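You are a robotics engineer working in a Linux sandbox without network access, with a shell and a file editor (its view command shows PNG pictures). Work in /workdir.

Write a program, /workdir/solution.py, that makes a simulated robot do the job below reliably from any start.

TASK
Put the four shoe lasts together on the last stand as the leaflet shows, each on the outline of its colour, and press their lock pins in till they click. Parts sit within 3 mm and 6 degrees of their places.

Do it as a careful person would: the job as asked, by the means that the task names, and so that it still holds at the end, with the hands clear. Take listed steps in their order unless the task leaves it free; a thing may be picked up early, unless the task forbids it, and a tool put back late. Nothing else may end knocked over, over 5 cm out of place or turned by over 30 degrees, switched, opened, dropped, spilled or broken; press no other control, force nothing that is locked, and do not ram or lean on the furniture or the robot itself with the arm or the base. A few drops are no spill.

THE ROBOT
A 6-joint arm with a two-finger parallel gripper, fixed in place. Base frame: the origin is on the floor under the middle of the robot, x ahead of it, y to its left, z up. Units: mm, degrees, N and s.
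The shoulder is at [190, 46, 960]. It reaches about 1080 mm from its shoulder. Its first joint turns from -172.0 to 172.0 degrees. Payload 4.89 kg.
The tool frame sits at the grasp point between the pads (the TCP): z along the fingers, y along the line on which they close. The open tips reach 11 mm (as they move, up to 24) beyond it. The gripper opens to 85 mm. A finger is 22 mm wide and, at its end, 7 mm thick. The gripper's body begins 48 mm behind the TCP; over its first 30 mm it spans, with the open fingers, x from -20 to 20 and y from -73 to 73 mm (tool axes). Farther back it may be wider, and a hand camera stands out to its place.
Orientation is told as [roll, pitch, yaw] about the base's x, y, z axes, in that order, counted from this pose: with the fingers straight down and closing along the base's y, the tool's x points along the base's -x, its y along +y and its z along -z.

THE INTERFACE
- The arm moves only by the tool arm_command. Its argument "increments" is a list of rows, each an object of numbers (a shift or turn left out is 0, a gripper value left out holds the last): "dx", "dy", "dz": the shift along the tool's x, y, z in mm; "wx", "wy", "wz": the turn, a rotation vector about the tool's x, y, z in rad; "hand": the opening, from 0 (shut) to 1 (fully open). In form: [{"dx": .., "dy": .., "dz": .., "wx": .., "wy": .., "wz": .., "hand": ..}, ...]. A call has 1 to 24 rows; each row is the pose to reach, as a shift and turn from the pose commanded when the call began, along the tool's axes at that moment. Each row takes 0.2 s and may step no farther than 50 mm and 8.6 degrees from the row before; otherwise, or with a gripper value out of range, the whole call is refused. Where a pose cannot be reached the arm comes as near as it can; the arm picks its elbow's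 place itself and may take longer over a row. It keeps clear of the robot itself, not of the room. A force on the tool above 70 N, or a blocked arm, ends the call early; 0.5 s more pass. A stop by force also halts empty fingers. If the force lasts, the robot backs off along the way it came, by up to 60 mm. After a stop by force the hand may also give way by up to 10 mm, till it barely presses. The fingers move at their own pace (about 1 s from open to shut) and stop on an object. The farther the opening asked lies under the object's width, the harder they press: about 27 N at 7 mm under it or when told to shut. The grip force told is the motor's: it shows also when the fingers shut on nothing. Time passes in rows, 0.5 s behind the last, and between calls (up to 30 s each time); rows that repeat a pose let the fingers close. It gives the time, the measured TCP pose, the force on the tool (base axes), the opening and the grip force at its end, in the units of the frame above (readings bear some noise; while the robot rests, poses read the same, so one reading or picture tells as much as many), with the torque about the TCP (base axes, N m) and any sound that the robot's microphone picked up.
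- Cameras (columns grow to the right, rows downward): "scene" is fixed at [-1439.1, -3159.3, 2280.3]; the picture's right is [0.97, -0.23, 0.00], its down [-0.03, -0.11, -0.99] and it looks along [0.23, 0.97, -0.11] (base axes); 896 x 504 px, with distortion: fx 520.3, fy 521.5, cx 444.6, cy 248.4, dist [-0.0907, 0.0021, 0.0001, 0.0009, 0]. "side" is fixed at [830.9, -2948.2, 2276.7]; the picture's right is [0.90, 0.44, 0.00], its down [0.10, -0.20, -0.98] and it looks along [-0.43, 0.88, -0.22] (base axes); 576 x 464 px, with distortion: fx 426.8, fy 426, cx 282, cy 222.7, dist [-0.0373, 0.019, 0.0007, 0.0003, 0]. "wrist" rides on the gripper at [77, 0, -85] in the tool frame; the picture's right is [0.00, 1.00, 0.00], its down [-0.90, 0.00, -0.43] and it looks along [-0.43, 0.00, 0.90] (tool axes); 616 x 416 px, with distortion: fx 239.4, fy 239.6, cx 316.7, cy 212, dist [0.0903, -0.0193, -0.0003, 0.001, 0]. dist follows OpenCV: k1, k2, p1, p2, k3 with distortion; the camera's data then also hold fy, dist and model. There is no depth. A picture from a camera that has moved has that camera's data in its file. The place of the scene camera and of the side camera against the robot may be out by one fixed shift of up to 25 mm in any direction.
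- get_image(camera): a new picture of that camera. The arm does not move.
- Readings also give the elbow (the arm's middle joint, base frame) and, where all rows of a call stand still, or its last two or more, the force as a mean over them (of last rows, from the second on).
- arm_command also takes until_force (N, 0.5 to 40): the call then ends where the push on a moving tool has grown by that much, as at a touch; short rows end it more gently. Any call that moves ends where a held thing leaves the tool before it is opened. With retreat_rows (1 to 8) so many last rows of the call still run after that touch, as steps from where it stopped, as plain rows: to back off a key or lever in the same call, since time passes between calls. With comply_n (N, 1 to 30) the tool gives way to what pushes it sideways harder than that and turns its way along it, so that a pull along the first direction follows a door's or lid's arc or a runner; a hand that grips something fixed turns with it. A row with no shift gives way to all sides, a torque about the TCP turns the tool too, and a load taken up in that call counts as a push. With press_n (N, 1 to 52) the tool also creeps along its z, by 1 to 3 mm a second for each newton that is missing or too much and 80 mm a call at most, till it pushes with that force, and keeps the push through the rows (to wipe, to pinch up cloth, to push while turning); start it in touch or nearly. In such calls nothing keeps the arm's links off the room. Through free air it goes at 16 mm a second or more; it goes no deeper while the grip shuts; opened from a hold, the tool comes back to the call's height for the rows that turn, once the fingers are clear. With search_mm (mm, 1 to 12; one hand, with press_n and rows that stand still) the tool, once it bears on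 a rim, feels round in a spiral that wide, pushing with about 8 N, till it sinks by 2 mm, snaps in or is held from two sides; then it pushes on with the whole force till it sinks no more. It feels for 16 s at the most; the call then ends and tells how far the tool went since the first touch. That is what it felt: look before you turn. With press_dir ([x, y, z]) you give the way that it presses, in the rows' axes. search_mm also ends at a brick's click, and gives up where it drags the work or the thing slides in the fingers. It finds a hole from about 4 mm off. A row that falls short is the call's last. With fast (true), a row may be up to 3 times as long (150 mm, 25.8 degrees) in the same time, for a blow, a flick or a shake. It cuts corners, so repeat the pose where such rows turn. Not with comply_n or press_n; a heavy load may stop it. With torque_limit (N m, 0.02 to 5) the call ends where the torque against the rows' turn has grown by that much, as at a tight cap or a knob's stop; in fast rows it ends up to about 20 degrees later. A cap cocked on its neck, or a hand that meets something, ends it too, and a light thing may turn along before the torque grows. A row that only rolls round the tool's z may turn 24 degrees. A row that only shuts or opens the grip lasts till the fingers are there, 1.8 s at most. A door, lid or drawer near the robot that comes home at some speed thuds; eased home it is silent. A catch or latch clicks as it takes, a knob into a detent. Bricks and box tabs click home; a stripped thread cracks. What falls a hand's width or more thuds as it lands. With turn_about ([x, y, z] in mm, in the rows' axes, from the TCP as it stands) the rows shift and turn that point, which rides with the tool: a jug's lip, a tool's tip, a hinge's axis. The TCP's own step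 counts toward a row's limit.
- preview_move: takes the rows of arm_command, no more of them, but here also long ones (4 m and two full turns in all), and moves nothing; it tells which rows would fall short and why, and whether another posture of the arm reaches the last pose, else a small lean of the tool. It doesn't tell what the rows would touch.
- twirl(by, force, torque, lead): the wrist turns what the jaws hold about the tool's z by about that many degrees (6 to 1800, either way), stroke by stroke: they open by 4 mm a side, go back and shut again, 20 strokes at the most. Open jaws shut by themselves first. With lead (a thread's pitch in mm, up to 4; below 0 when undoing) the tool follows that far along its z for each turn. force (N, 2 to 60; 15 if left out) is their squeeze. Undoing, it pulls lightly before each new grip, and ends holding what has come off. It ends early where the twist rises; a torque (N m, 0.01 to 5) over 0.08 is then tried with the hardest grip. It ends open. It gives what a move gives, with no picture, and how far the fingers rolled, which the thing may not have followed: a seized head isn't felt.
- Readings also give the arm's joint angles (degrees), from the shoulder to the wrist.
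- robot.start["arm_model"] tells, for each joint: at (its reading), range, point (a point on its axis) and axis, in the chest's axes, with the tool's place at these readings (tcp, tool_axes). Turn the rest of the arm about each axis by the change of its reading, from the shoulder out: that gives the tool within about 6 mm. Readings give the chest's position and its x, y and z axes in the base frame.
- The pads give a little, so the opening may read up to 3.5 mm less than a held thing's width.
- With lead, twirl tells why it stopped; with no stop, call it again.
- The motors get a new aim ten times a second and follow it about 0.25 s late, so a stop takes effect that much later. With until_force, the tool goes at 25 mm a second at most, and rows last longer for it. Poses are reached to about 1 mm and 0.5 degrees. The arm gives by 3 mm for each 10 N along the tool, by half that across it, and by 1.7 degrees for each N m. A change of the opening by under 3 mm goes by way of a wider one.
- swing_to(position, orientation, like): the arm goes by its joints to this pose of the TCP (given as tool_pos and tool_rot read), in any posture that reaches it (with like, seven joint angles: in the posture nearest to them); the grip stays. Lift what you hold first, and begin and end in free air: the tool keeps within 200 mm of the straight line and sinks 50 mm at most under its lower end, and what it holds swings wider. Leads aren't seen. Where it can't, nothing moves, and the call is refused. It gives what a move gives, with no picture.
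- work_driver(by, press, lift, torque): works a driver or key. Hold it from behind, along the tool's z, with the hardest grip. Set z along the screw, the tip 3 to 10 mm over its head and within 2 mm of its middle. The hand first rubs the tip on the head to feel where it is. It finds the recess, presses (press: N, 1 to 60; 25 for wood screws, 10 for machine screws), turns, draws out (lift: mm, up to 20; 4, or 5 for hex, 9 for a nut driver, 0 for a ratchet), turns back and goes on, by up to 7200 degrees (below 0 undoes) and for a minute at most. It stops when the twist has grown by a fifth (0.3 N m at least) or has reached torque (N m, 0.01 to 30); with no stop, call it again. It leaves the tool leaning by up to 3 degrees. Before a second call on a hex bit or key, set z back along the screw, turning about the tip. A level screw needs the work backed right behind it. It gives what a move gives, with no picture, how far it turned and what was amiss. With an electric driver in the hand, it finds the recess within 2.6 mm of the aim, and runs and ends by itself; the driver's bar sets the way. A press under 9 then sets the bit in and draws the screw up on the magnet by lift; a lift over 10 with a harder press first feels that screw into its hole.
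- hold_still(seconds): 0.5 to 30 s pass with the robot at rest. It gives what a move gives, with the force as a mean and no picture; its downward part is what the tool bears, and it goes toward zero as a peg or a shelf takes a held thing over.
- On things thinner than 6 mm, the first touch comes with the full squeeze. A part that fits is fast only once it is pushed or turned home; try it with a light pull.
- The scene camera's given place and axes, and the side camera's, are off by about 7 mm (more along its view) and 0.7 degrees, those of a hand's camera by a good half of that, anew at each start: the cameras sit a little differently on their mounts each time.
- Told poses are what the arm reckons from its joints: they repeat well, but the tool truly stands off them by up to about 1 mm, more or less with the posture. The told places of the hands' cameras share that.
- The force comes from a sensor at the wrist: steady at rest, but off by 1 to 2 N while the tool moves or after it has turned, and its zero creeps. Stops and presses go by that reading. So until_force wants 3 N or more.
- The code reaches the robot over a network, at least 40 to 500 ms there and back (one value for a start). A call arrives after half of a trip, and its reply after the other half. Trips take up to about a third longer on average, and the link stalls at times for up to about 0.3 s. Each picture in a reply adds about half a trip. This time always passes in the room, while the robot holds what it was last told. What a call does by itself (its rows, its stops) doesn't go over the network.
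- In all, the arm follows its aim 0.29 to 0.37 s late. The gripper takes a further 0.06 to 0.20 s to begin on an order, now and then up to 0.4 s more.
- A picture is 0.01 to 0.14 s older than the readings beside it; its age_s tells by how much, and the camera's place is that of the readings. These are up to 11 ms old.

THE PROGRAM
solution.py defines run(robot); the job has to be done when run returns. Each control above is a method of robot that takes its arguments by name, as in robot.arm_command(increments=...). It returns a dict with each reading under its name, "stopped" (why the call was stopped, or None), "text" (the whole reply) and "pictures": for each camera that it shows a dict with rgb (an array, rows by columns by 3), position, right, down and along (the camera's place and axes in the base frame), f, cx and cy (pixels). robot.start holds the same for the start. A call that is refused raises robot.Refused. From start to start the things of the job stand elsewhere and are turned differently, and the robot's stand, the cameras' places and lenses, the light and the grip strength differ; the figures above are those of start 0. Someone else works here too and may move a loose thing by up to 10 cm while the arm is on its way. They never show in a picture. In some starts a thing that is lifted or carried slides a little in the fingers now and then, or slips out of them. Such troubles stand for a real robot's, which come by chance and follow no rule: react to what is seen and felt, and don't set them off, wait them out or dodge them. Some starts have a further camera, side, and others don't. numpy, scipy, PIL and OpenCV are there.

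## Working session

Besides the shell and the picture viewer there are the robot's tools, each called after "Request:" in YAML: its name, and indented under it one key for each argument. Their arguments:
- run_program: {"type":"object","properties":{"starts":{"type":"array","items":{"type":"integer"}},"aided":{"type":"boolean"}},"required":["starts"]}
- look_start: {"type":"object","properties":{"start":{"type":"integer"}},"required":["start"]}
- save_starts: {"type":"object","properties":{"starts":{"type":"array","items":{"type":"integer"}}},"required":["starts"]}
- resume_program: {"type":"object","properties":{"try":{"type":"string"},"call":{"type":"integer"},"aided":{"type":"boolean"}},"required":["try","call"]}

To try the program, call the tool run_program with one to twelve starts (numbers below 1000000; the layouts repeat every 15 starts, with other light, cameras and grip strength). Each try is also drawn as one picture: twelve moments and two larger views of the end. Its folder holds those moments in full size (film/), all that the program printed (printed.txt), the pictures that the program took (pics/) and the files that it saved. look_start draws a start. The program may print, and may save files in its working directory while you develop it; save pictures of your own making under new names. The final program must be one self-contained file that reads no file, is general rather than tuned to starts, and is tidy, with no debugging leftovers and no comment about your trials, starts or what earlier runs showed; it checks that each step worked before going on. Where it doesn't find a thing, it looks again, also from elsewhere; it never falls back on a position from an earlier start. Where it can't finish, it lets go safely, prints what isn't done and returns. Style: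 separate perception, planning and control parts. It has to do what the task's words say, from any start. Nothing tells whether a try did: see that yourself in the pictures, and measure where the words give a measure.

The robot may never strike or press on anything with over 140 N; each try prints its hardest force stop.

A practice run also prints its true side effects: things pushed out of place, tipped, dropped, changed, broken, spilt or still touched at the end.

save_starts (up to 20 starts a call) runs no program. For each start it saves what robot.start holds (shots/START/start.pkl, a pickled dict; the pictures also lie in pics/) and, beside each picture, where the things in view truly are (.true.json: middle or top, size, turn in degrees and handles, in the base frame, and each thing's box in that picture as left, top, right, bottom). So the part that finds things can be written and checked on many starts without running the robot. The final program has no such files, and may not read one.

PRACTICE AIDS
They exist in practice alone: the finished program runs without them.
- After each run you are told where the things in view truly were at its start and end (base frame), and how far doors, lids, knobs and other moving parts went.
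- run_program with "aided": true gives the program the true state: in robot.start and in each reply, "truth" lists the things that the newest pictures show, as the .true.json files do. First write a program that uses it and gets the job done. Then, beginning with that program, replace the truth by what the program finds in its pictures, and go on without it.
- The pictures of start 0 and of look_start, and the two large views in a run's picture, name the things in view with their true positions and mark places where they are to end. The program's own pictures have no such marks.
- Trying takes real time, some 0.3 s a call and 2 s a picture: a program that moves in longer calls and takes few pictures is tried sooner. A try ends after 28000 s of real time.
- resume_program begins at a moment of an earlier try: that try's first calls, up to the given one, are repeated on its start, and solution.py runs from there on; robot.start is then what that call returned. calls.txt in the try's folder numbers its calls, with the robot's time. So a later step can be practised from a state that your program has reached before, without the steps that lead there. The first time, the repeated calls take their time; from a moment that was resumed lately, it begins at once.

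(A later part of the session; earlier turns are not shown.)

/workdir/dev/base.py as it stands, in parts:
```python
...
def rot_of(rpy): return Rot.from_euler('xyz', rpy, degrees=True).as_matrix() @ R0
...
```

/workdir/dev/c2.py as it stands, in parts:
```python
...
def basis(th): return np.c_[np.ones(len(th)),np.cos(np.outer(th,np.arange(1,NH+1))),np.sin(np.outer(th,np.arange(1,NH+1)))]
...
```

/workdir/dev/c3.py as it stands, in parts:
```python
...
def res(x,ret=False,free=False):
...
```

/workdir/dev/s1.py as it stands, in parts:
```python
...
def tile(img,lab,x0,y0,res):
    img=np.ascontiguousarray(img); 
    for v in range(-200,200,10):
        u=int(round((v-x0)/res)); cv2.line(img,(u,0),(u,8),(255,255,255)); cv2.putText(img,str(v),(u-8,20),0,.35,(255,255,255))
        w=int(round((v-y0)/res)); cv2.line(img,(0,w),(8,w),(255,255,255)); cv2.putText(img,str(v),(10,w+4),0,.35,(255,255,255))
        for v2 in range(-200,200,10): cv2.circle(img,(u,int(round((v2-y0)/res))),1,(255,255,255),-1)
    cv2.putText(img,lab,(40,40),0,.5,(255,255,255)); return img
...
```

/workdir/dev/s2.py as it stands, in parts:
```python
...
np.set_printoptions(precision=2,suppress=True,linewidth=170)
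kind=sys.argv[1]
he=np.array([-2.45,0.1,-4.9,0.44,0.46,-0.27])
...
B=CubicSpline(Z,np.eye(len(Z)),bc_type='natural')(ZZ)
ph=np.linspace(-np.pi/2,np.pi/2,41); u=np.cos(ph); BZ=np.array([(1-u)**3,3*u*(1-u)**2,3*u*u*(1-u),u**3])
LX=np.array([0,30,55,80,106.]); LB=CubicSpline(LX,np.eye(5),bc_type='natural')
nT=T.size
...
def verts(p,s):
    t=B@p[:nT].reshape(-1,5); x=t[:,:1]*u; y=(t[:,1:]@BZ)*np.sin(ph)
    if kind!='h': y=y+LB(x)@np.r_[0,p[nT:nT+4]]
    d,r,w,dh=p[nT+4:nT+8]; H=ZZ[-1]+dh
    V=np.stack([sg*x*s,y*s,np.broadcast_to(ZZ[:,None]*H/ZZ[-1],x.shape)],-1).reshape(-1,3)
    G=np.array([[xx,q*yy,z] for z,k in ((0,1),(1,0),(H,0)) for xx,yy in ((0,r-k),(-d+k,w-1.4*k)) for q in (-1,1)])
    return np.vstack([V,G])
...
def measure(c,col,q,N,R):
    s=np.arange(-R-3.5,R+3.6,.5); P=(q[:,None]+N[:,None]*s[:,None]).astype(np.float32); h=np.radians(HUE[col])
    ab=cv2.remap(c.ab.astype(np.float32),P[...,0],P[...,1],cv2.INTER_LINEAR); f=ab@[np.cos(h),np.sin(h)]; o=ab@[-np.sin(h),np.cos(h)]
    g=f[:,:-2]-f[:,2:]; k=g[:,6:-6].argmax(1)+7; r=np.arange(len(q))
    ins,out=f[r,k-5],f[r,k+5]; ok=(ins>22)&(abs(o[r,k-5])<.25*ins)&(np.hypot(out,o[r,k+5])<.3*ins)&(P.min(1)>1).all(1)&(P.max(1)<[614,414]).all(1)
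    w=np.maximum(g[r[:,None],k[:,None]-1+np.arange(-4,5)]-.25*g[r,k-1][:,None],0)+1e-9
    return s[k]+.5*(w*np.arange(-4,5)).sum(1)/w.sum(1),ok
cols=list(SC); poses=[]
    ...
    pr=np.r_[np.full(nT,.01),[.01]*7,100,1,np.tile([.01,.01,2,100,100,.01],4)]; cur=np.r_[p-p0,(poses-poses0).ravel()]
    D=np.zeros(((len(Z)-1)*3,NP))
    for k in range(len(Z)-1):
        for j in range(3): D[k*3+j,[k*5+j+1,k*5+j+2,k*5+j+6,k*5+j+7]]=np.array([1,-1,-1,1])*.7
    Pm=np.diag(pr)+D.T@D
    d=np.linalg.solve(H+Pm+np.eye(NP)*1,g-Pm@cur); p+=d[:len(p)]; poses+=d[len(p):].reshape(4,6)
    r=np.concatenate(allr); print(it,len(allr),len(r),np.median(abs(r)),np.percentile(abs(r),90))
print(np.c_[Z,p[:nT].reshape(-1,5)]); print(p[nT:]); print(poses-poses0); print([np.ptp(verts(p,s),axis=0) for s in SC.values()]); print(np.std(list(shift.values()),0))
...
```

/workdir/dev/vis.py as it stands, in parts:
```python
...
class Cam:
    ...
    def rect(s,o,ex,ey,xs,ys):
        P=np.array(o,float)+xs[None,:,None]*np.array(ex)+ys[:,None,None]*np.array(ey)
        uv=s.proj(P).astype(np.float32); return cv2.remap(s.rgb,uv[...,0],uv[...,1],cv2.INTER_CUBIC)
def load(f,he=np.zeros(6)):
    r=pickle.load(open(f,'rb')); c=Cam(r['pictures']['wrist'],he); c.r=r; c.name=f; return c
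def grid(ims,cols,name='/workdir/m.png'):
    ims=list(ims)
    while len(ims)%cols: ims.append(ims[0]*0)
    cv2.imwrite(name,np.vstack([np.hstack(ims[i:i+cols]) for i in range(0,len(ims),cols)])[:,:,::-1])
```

View /workdir/m.png

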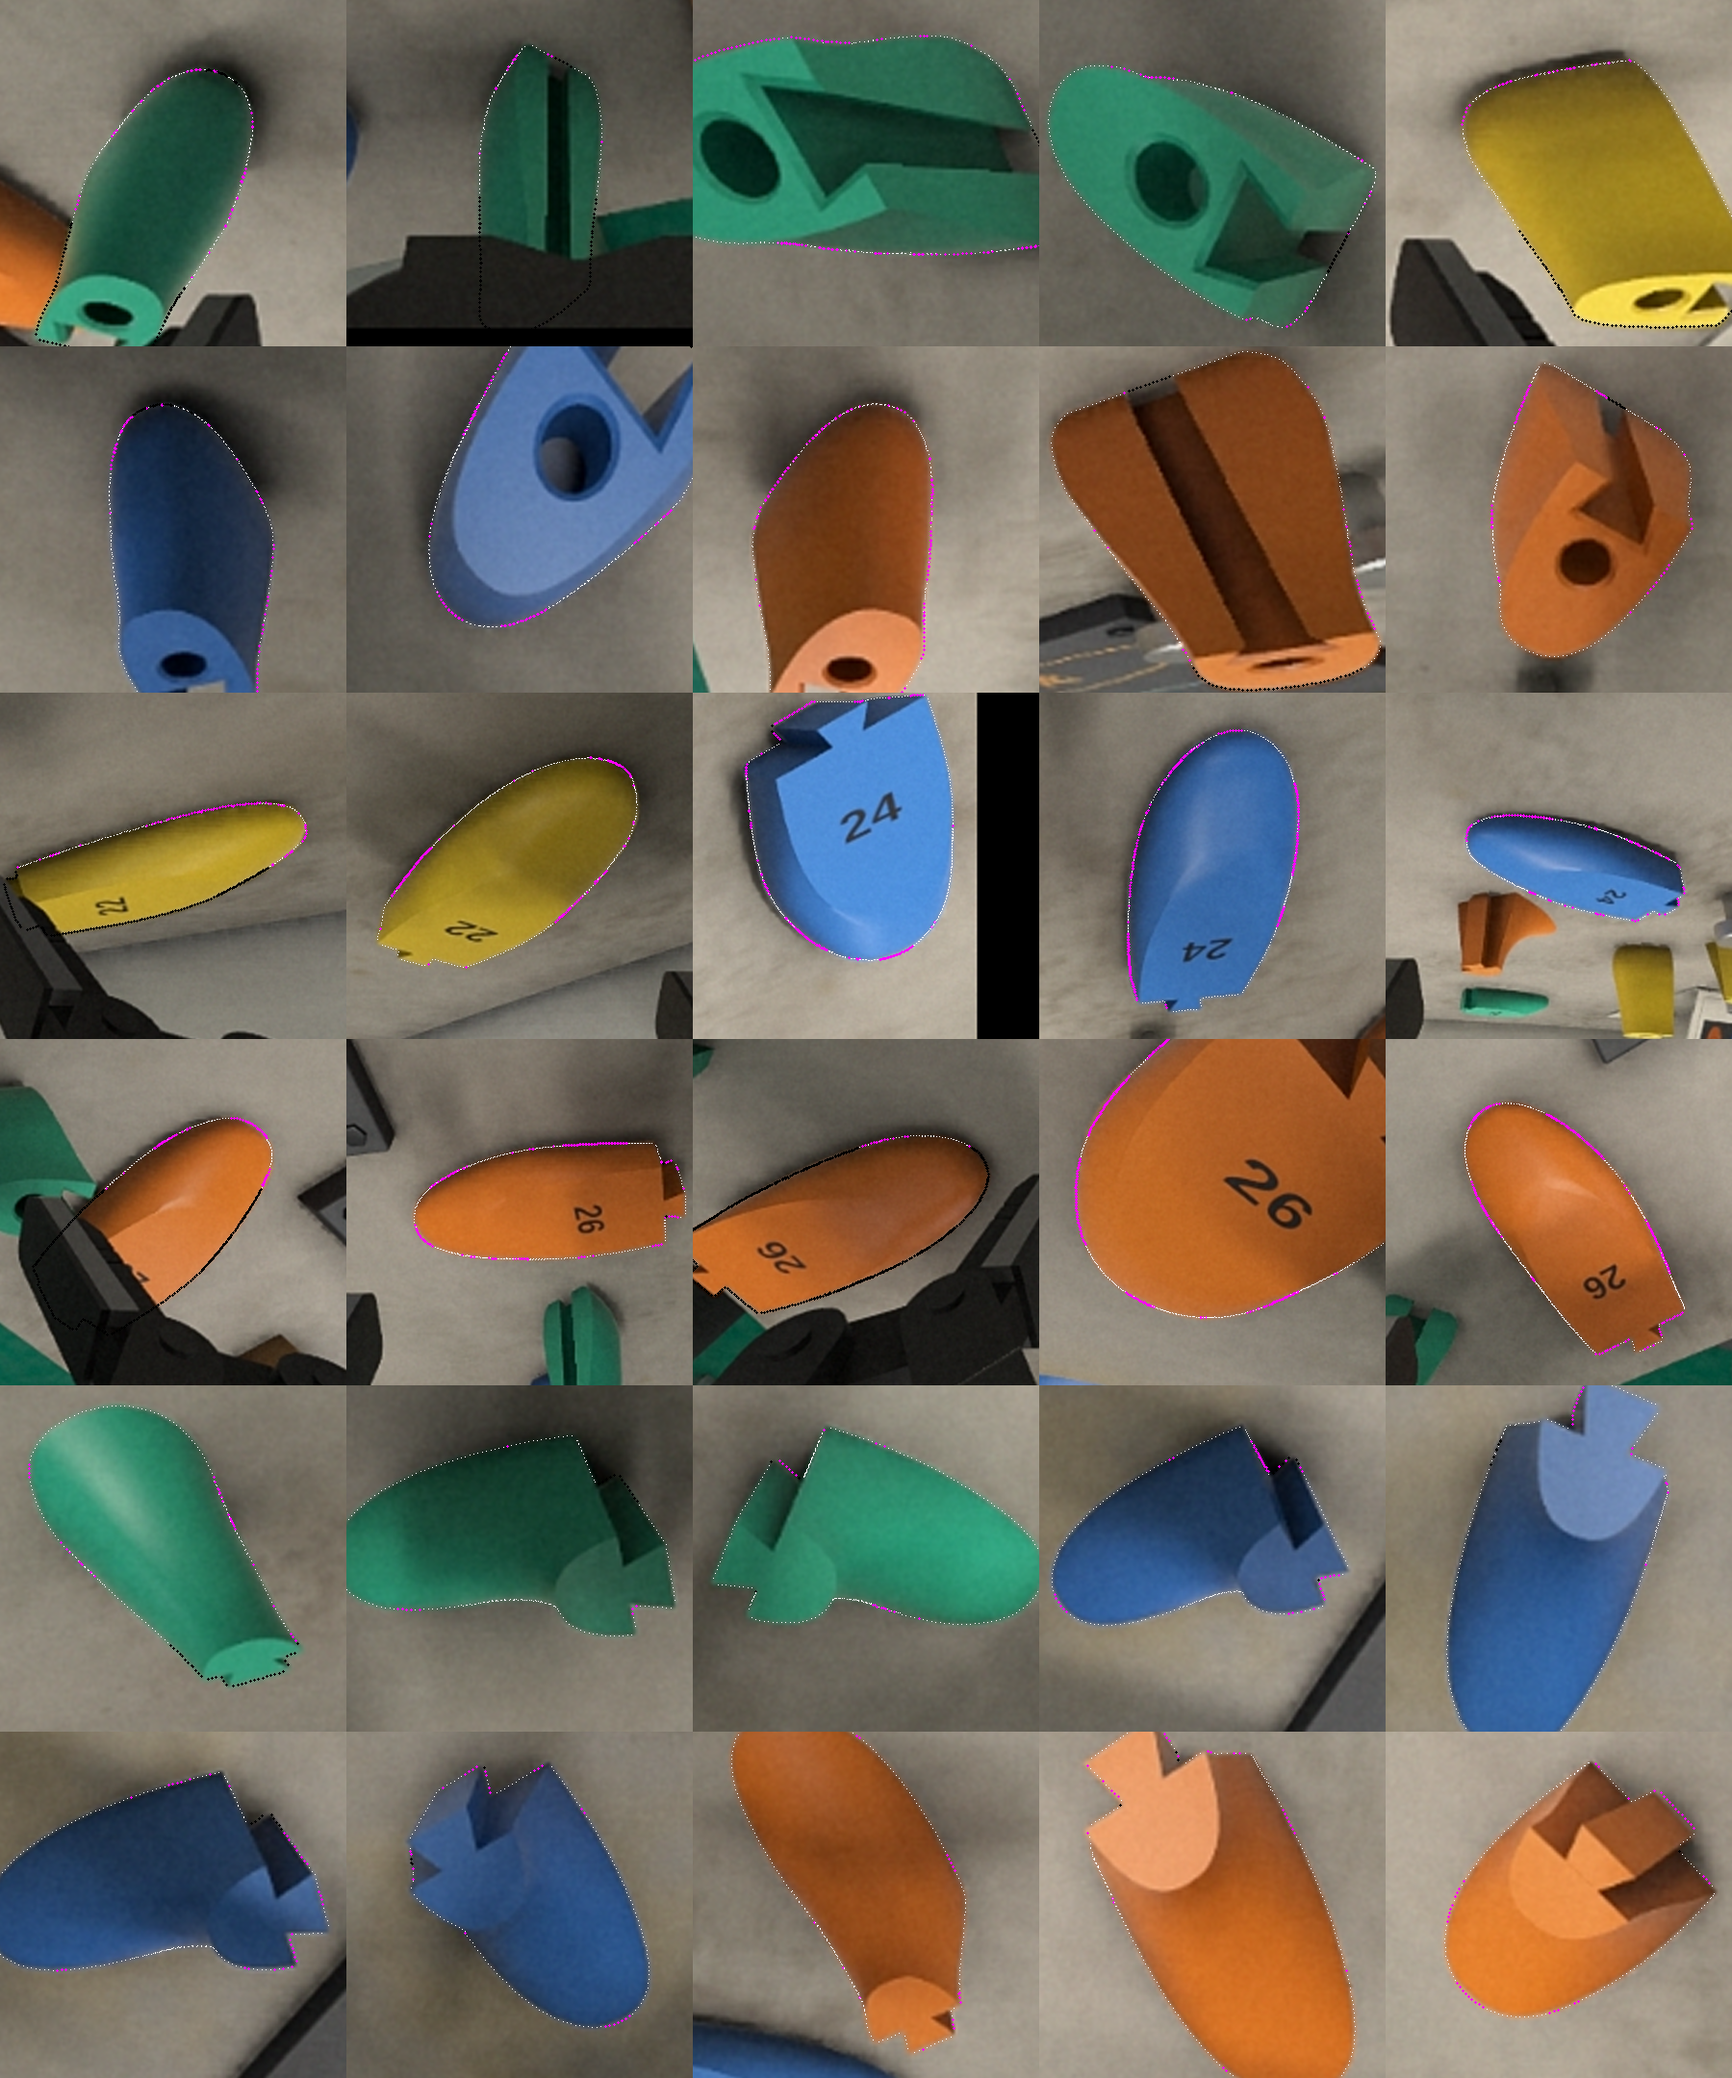

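```bash
cd /workdir/dev; python - <<'EOF'
s=open('s2.py').read()
s=s.replace("kind=sys.argv[1]","kind=sys.argv[1]; MODE=sys.argv[2]; DEG=5 if kind=='f' else 3; NC=DEG+2")
s=s.replace("BZ=np.array([(1-u)**3,3*u*(1-u)**2,3*u*u*(1-u),u**3])","from math import comb; BZ=np.array([comb(DEG,k)*u**k*(1-u)**(DEG-k) for k in range(DEG+1)])\nT=np.c_[T[:,0],[np.interp(np.linspace(0,3,DEG+1),range(4),t[1:]) for t in T]]")
s=s.replace("reshape(-1,5)","reshape(-1,NC)")
s=s.replace("LX=np.array([0,30,55,80,106.])","LX=np.array([0,45,62,80,106.])")
s=s.replace("D=np.zeros(((len(Z)-1)*3,NP))","D=np.zeros(((len(Z)-1)*DEG,NP))").replace("for j in range(3): D[k*3+j,[k*5+j+1,k*5+j+2,k*5+j+6,k*5+j+7]]","for j in range(DEG): D[k*DEG+j,[k*NC+j+1,k*NC+j+2,k*NC+j+1+NC,k*NC+j+2+NC]]")
s=s.replace("    return s[k]+.5*(w*np.arange(-4,5)).sum(1)/w.sum(1),ok","""    e=s[k]+.5*(w*np.arange(-4,5)).sum(1)/w.sum(1)
    if MODE=='c': return e,ok
    s=np.arange(-3,3.1,.5); P=(q[:,None]+N[:,None]*(e[:,None]+s)[...,None]).astype(np.float32)
    f=cv2.remap(c.rgb.astype(np.float32),P[...,0],P[...,1],cv2.INTER_LINEAR)
    if MODE=='l': f=cv2.remap((c.rgb.astype(np.float32)/255)**2.2,P[...,0],P[...,1],cv2.INTER_LINEAR)
    g=f[:,2:]-f[:,:-2]
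    if MODE=='h': g=g-.5*g.mean(2,keepdims=True)
    g=np.linalg.norm(g,axis=2); w=np.maximum(g-.4*g[:,3:-3].max(1)[:,None],0)+1e-9
    return e+(w*s[1:-1]).sum(1)/w.sum(1),ok""")
s=s.replace("print(it,len(allr)","it==11 and print(it,len(allr)")
open('s2.py','w').write(s)
EOF
for m in c g h l; do (python s2.py h $m > h$m.txt; python s2.py i $m > i$m.txt) & python s2.py f $m > f$m.txt; wait; done; for k in h f i; do for m in c g h l; do echo $k $m; head -1 $k$m.txt; tail -7 $k$m.txt | sed -n '1p;6p'; done; done
```

```text
h c
11 113 26871 0.15579411033739704 0.44629348074117836
[ 0.    0.    0.    0.    8.3   4.    7.    0.06 -0.36]
[array([40.18, 37.38, 68.06]), array([42.58, 39.61, 68.06]), array([44.98, 41.84, 68.06]), array([47.38, 44.07, 68.06])]
h g
11 113 26515 0.1909755601434409 0.6154863873544373
[ 0.    0.    0.    0.    8.3   4.    7.    0.1  -0.24]
[array([40.03, 37.4 , 68.1 ]), array([42.42, 39.63, 68.1 ]), array([44.81, 41.86, 68.1 ]), array([47.2, 44.1, 68.1])]
h h
11 113 26679 0.1697857598573947 0.5084113493909643
[ 0.    0.    0.    0.    8.3   4.    7.    0.14 -0.28]
[array([40.1 , 37.42, 68.14]), array([42.49, 39.65, 68.14]), array([44.89, 41.88, 68.14]), array([47.28, 44.12, 68.14])]
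h l
11 113 26593 0.1884835981715497 0.6295711098378184
[ 0.    0.    0.    0.    8.3   4.    7.    0.07 -0.05]
[array([40.  , 37.42, 68.07]), array([42.39, 39.65, 68.07]), array([44.78, 41.88, 68.07]), array([47.17, 44.12, 68.07])]
f c
11 85 39518 0.1619800644436671 0.4796348906382808
[ 0.02  0.59  2.31  4.05  8.09  4.08  6.83  0.24 -0.32]
[array([102.56,  47.03,  22.24]), array([108.2 ,  49.84,  22.24]), array([113.84,  52.64,  22.24]), array([119.48,  55.45,  22.24])]
f g
11 84 38854 0.2040755622320221 0.6873827313513549
[-0.01  0.53  2.23  3.96  8.11  4.13  6.82  0.23 -0.17]
[array([102.59,  47.15,  22.23]), array([108.23,  49.96,  22.23]), array([113.87,  52.78,  22.23]), array([119.51,  55.59,  22.23])]
f h
11 84 38989 0.18317528987823914 0.5854805652233227
[ 0.    0.55  2.26  4.02  8.11  4.11  6.82  0.23 -0.22]
[array([102.56,  47.12,  22.23]), array([108.2 ,  49.93,  22.23]), array([113.84,  52.74,  22.23]), array([119.48,  55.56,  22.23])]
f l
11 84 38718 0.2612314775334834 0.8878744606960713
[-0.03  0.48  2.2   3.98  8.14  4.1   6.84  0.22 -0.21]
[array([102.54,  47.11,  22.22]), array([108.17,  49.93,  22.22]), array([113.81,  52.74,  22.22]), array([119.44,  55.55,  22.22])]
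i c
11 77 16480 0.13070207936785494 0.38905201142438445
[ 0.07  0.63  1.91 -2.76  8.06  4.05  6.8  -0.02 -0.26]
[array([74.77, 39.84, 45.98]), array([78.75, 42.22, 45.98]), array([82.74, 44.6 , 45.98]), array([86.72, 46.98, 45.98])]
i g
11 77 16141 0.1390127937539651 0.4020171048506289
[ 0.03  0.59  1.9  -2.43  8.04  4.06  6.91 -0.07 -0.2 ]
[array([74.75, 39.9 , 45.93]), array([78.73, 42.28, 45.93]), array([82.72, 44.67, 45.93]), array([86.7 , 47.05, 45.93])]
i h
11 77 16214 0.1287582441583929 0.3598955411323512
[ 0.07  0.65  1.94 -2.81  8.05  4.07  6.88 -0.07 -0.2 ]
[array([74.75, 39.86, 45.93]), array([78.73, 42.23, 45.93]), array([82.71, 44.61, 45.93]), array([86.69, 46.99, 45.93])]
i l
11 77 16358 0.14740479421141003 0.4320219852950928
[ 0.02  0.57  1.9  -2.29  8.09  3.82  6.85 -0.1  -0.01]
[array([74.67, 39.81, 45.9 ]), array([78.64, 42.19, 45.9 ]), array([82.62, 44.57, 45.9 ]), array([86.59, 46.95, 45.9 ])]
```

```bash
cd /workdir/dev; (python s2.py h c > h.txt; python s2.py i c > i.txt) & python s2.py f c > f.txt; wait; cat f.txt i.txt; cat > t1.py <<'EOF'
from vis import *
from base import *
np.set_printoptions(precision=3,suppress=True,linewidth=170)
A=[];E=[]
for f in sorted(glob.glob('/workdir/runs/00[45]_start12/*.pkl')):
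    c=load(f); p,r=c.r['pose']; R=rot_of(r)
    A.append(np.r_[R.T@(c.p-p),Rot.from_matrix(R.T@c.M).as_euler('xyz',degrees=True)])
    E.append(np.r_[p-c.r['cmd'][0],Rot.from_matrix(R@c.r['cmd'][1].T).as_rotvec(degrees=True)])
print(np.median(A,0),np.std(A,0)); print(np.median(np.abs(E),0))
he=np.array([-2.45,0.1,-4.9,0.44,0.46,-0.27])
ims=[]
exec(open('s1.py').read().split("ims=[]")[1].split("for pre")[0])
for f in ['003_start12/v006','003_start12/v008','005_start12/bf04']:
    c=load('/workdir/runs/'+f+'.pkl',he); o=np.array([803,-266.5,740.]) if '003' in f else np.array([629,-403.3,740]); d=o-c.p; d[2]=0; d/=np.linalg.norm(d)
    ims.append(tile(c.rect(o,[d[1],-d[0],0],[0,0,-1],-25+np.arange(500)*.1,-42+np.arange(500)*.1),f,-25,-42,.1))
for f,y in [('004_start12/stand08',-41.4),('005_start12/trans08',-41.4),('003_start12/v005',-41.4)]:
  for z in (752,759):
    c=load('/workdir/runs/'+f+'.pkl',he)
    ims.append(tile(c.rect([714,y,z],[-1,0,0],[0,1,0],-48+np.arange(500)*.1,-25+np.arange(500)*.1),f,-48,-25,.1))
grid(ims,3)
EOF
python t1.py
```

```text
11 85 39518 0.1619800644436671 0.4796348906382808
[[  0.   103.23  14.78  15.76  24.57  33.5   25.04  39.29]
 [  2.   105.35  17.59  18.92  27.5   35.81  27.12  42.91]
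 [  6.   105.55  19.82  21.09  29.02  36.71  28.3   44.53]
 [ 11.   103.6   20.64  22.25  29.01  35.98  28.35  44.14]
 [ 16.    93.97  20.92  22.46  27.33  33.71  26.9   41.52]
 [ 19.5   84.39  21.02  23.03  24.81  31.38  25.52  38.2 ]
 [ 22.    76.05  20.63  22.46  23.44  29.55  23.77  35.73]]
[ 0.02  0.59  2.31  4.05  8.09  4.08  6.83  0.24 -0.32]
[[ 0.    0.    0.    0.    0.    0.  ]
 [-0.15 -0.46  0.1   0.14  0.43 -0.41]
 [-0.56 -0.04  0.04  0.04  0.18 -0.15]
 [-0.76 -1.25  0.28 -0.33  0.41 -0.36]]
[array([102.56,  47.03,  22.24]), array([108.2 ,  49.84,  22.24]), array([113.84,  52.64,  22.24]), array([119.48,  55.45,  22.24])]
[0.28 0.26]
11 77 16480 0.13070207936785494 0.38905201142438445
[[ 0.   74.68 20.3  24.41 25.21 32.42]
 [ 4.   63.72 19.94 22.16 23.01 28.68]
 [10.   49.44 18.72 19.76 20.18 24.67]
 [18.   34.91 17.06 17.31 17.18 20.73]
 [27.   24.3  14.89 14.63 14.17 17.26]
 [37.   17.54 12.74 12.28 11.4  14.28]
 [46.   15.21 11.71 11.89 10.54 13.23]]
[ 0.07  0.63  1.91 -2.76  8.06  4.05  6.8  -0.02 -0.26]
[[ 0.31 -1.12 -0.3   0.07 -0.03 -0.05]
 [-0.44 -1.24 -0.33  0.04  0.02  0.33]
 [-0.04 -0.74 -0.16  0.    0.03  0.49]
 [-0.5  -0.42 -0.3  -0.08  0.08  0.19]]
[array([74.77, 39.84, 45.98]), array([78.75, 42.22, 45.98]), array([82.74, 44.6 , 45.98]), array([86.72, 46.98, 45.98])]
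[0.26 0.2 ]
[ 76.802  -0.006 -84.599 -25.49   -0.032  90.018] [0.258 0.304 0.172 0.064 0.069 0.038]
[0.246 0.303 0.385 0.098 0.088 0.1  ]
```

View /workdir/m.png

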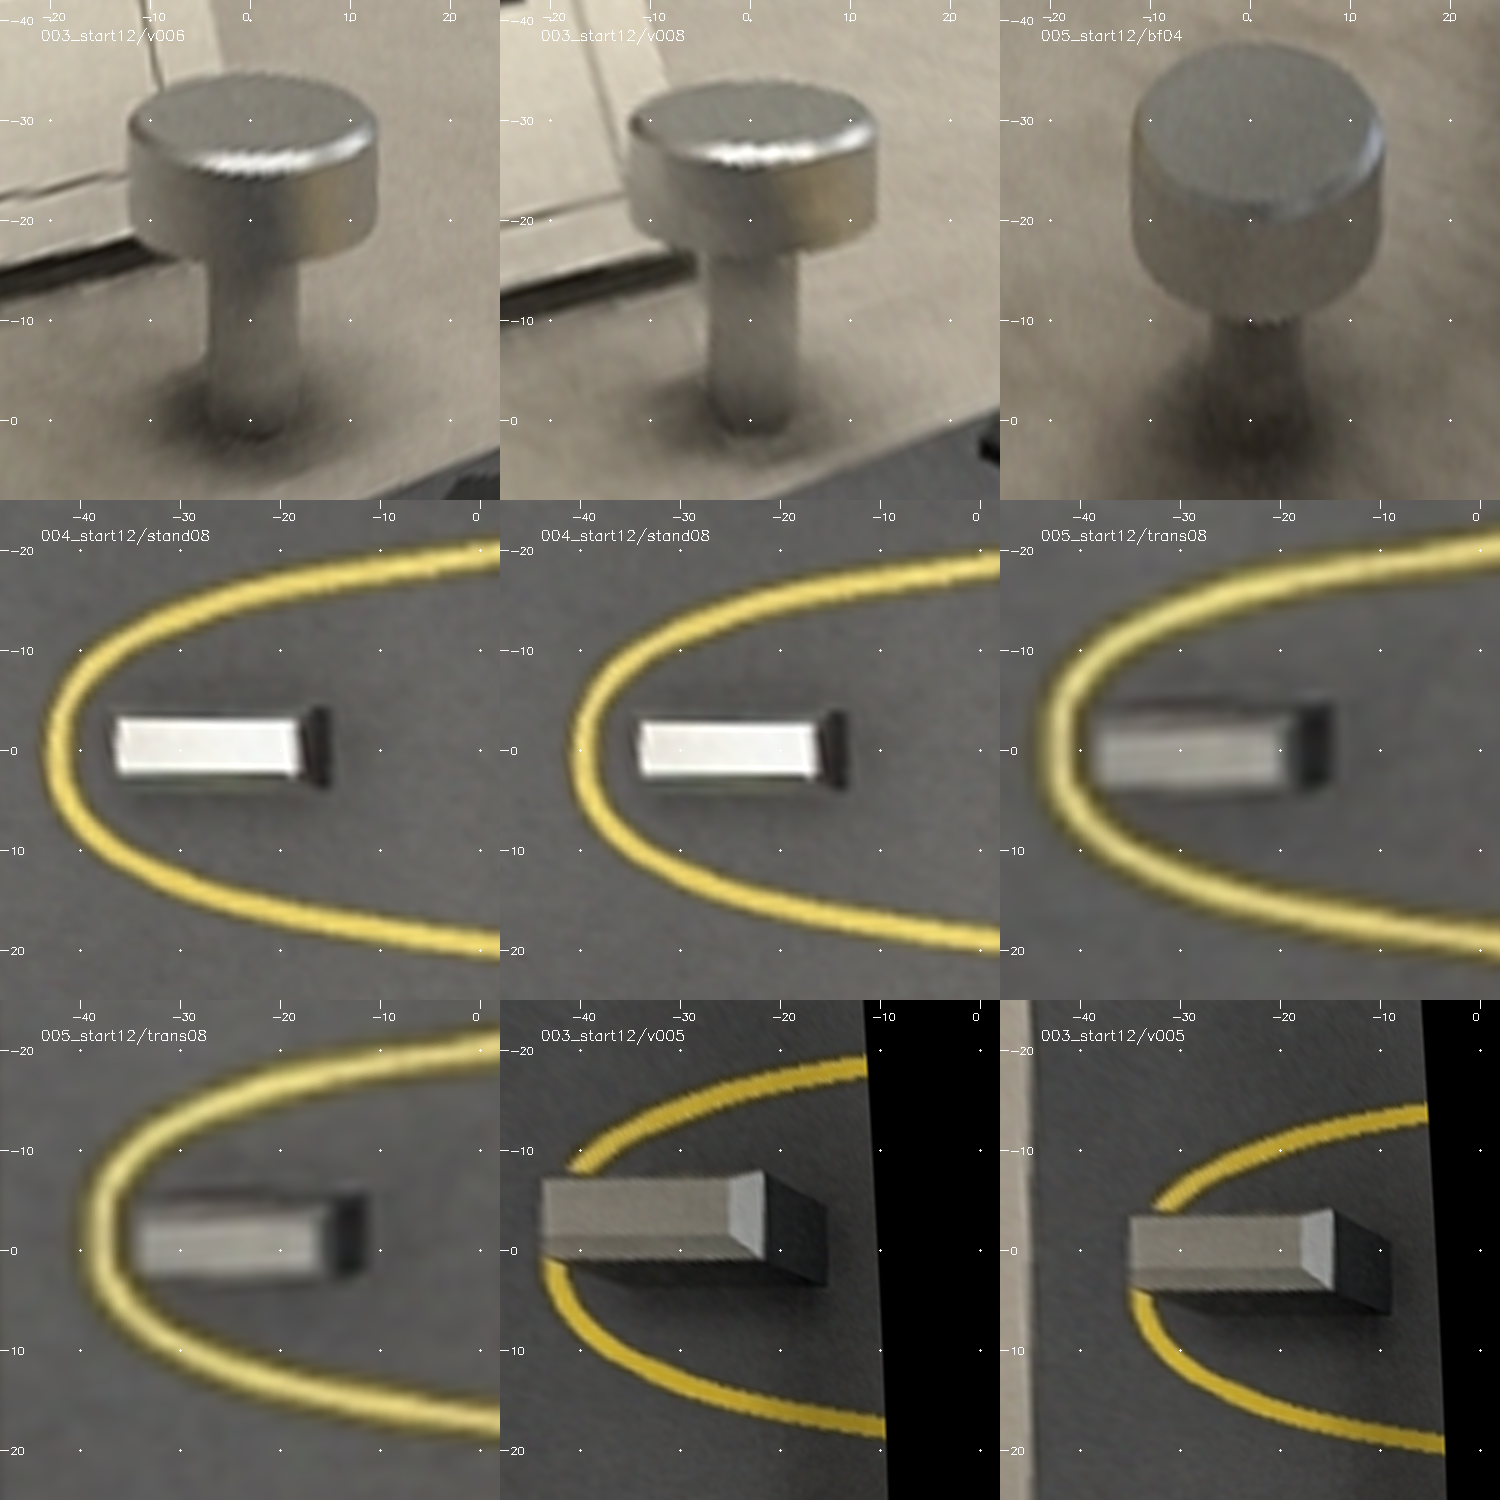

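```bash
cd /workdir/dev; cat > t2.py <<'EOF'
exec(open('c3.py').read().split("x=np.r_[x0")[0])
x=pickle.load(open('cal12c.pkl','rb')); x[7:10]=0; x[13]=88; x[14]=8; x[15:]=0; x[10]=713.9
fr=[0,1,2,3,4,5,6,11,12]
def f(v):
    y=x.copy(); y[fr]=v; return res(y)
for sx in (713.6,713.9):
    x[10]=sx; x[fr]=least_squares(f,x[fr],loss='soft_l1',f_scale=.3).x; print(x,np.std(res(x)))
    o,a=res(x,True); t=np.linspace(0,2*np.pi,1441)[:-1]; C=(basis(t)@a)[:,None]*np.c_[np.cos(t),np.sin(t)]*[75,26]+[30,0]
    m=C[:,0]<0; off=(C[m,1].max()+C[m,1].min())/2; print(C.min(0),C.max(0),off,[(C[C[:,0]<v,1].max()+C[C[:,0]<v,1].min())/2 for v in (-40,-30,-15,0,20,40)])
C[:,1]-=off; C[:,0]-=(C[:,0].max()+C[:,0].min())/2-30
from scipy.interpolate import CubicSpline
Q=C[::60].round(1); sp=CubicSpline(np.arange(25),np.vstack([Q,Q[:1]]),bc_type='periodic'); D=sp(np.linspace(0,24,20000)); print(cKDTree(D).query(C)[0].max()); print(Q.tolist())
EOF
python t2.py; python - <<'EOF'
import pickle,numpy as np
for i in (0,3,7):
    s=pickle.load(open(f'/workdir/shots/{i}/start.pkl','rb')); m=s['arm_model']; P=np.array(m['point']); A=np.array(m['axis'])
    print(P[0],[(round(float((P[k]-P[0])@A[1]),1)) for k in range(7)],np.linalg.norm(np.cross(P[3]-P[1],A[1])),np.linalg.norm(np.cross(P[4]-P[3],A[1])),(P[6]-P[5])@A[5],(np.array(m['tcp'])-P[5])@A[6])
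EOF
cd ..; python -c "
import cv2,numpy as np
a=cv2.imread('shots/3/pics/000_scene.png')[0:260,0:260];b=cv2.imread('shots/8/pics/000_scene.png')[0:260,636:896];c=cv2.imread('runs/003_start12/film/11_29s.png')[0:260,450:710]
cv2.imwrite('m.png',cv2.resize((255*(np.hstack([a,b,c])/255)**.6).astype(np.uint8),None,fx=2.2,fy=2.2,interpolation=cv2.INTER_CUBIC))"
```

```text
[752.263  -2.367   0.294  -4.748   0.45    0.456  -0.263   0.      0.      0.    713.6   -87.483 180.023  88.      8.      0.      0.      0.   ] 0.21919917837743064
[-44.927 -27.897] [103.775  24.939] -1.6841408835923914 [np.float64(-1.7260995833403339), np.float64(-1.705250342970472), np.float64(-1.6663589767333065), np.float64(-1.6841408835923914), np.float64(-1.647719815823482), np.float64(-1.6962456138297668)]
[752.263  -2.367   0.294  -4.748   0.45    0.456  -0.263   0.      0.      0.    713.9   -87.485 180.034  88.      8.      0.      0.      0.   ] 0.21917705431281803
[-44.62  -27.908] [104.085  24.926] -1.6869297709167963 [np.float64(-1.7149864016970877), np.float64(-1.6607177638223725), np.float64(-1.6883250093675226), np.float64(-1.6869297709167963), np.float64(-1.6533473573919224), np.float64(-1.7095182015276844)]
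0.0689094295191595
[[104.3, 1.7], [103.8, 8.5], [100.1, 15.7], [89.3, 22.2], [70.6, 25.9], [49.4, 26.5], [30.3, 24.9], [14.2, 22.5], [-0.8, 20.4], [-16.9, 18.0], [-31.7, 14.1], [-41.1, 8.3], [-44.3, 1.7], [-43.2, -5.1], [-36.8, -11.7], [-22.9, -16.7], [-5.5, -19.8], [11.9, -22.1], [30.3, -24.9], [51.8, -26.1], [71.3, -22.9], [85.9, -17.6], [96.6, -11.6], [102.2, -5.0]]
[60.  0.  0.] [0.0, 138.0, 138.0, 7.1, 7.0, 134.0, 134.0] 425.0089023838405 392.00989192811556 -100.01724000000003 242.07107
[60.  0.  0.] [0.0, 138.0, 138.0, 7.0, 7.0, 134.0, 133.8] 424.99838297191354 392.02147960296656 -99.95512999999998 241.96444000000002
[60.  0.  0.] [0.0, 138.0, 138.0, 7.0, 7.0, 134.0, 133.9] 424.99734219380053 391.9050241746473 -100.02735000000001 241.97025000000002
```

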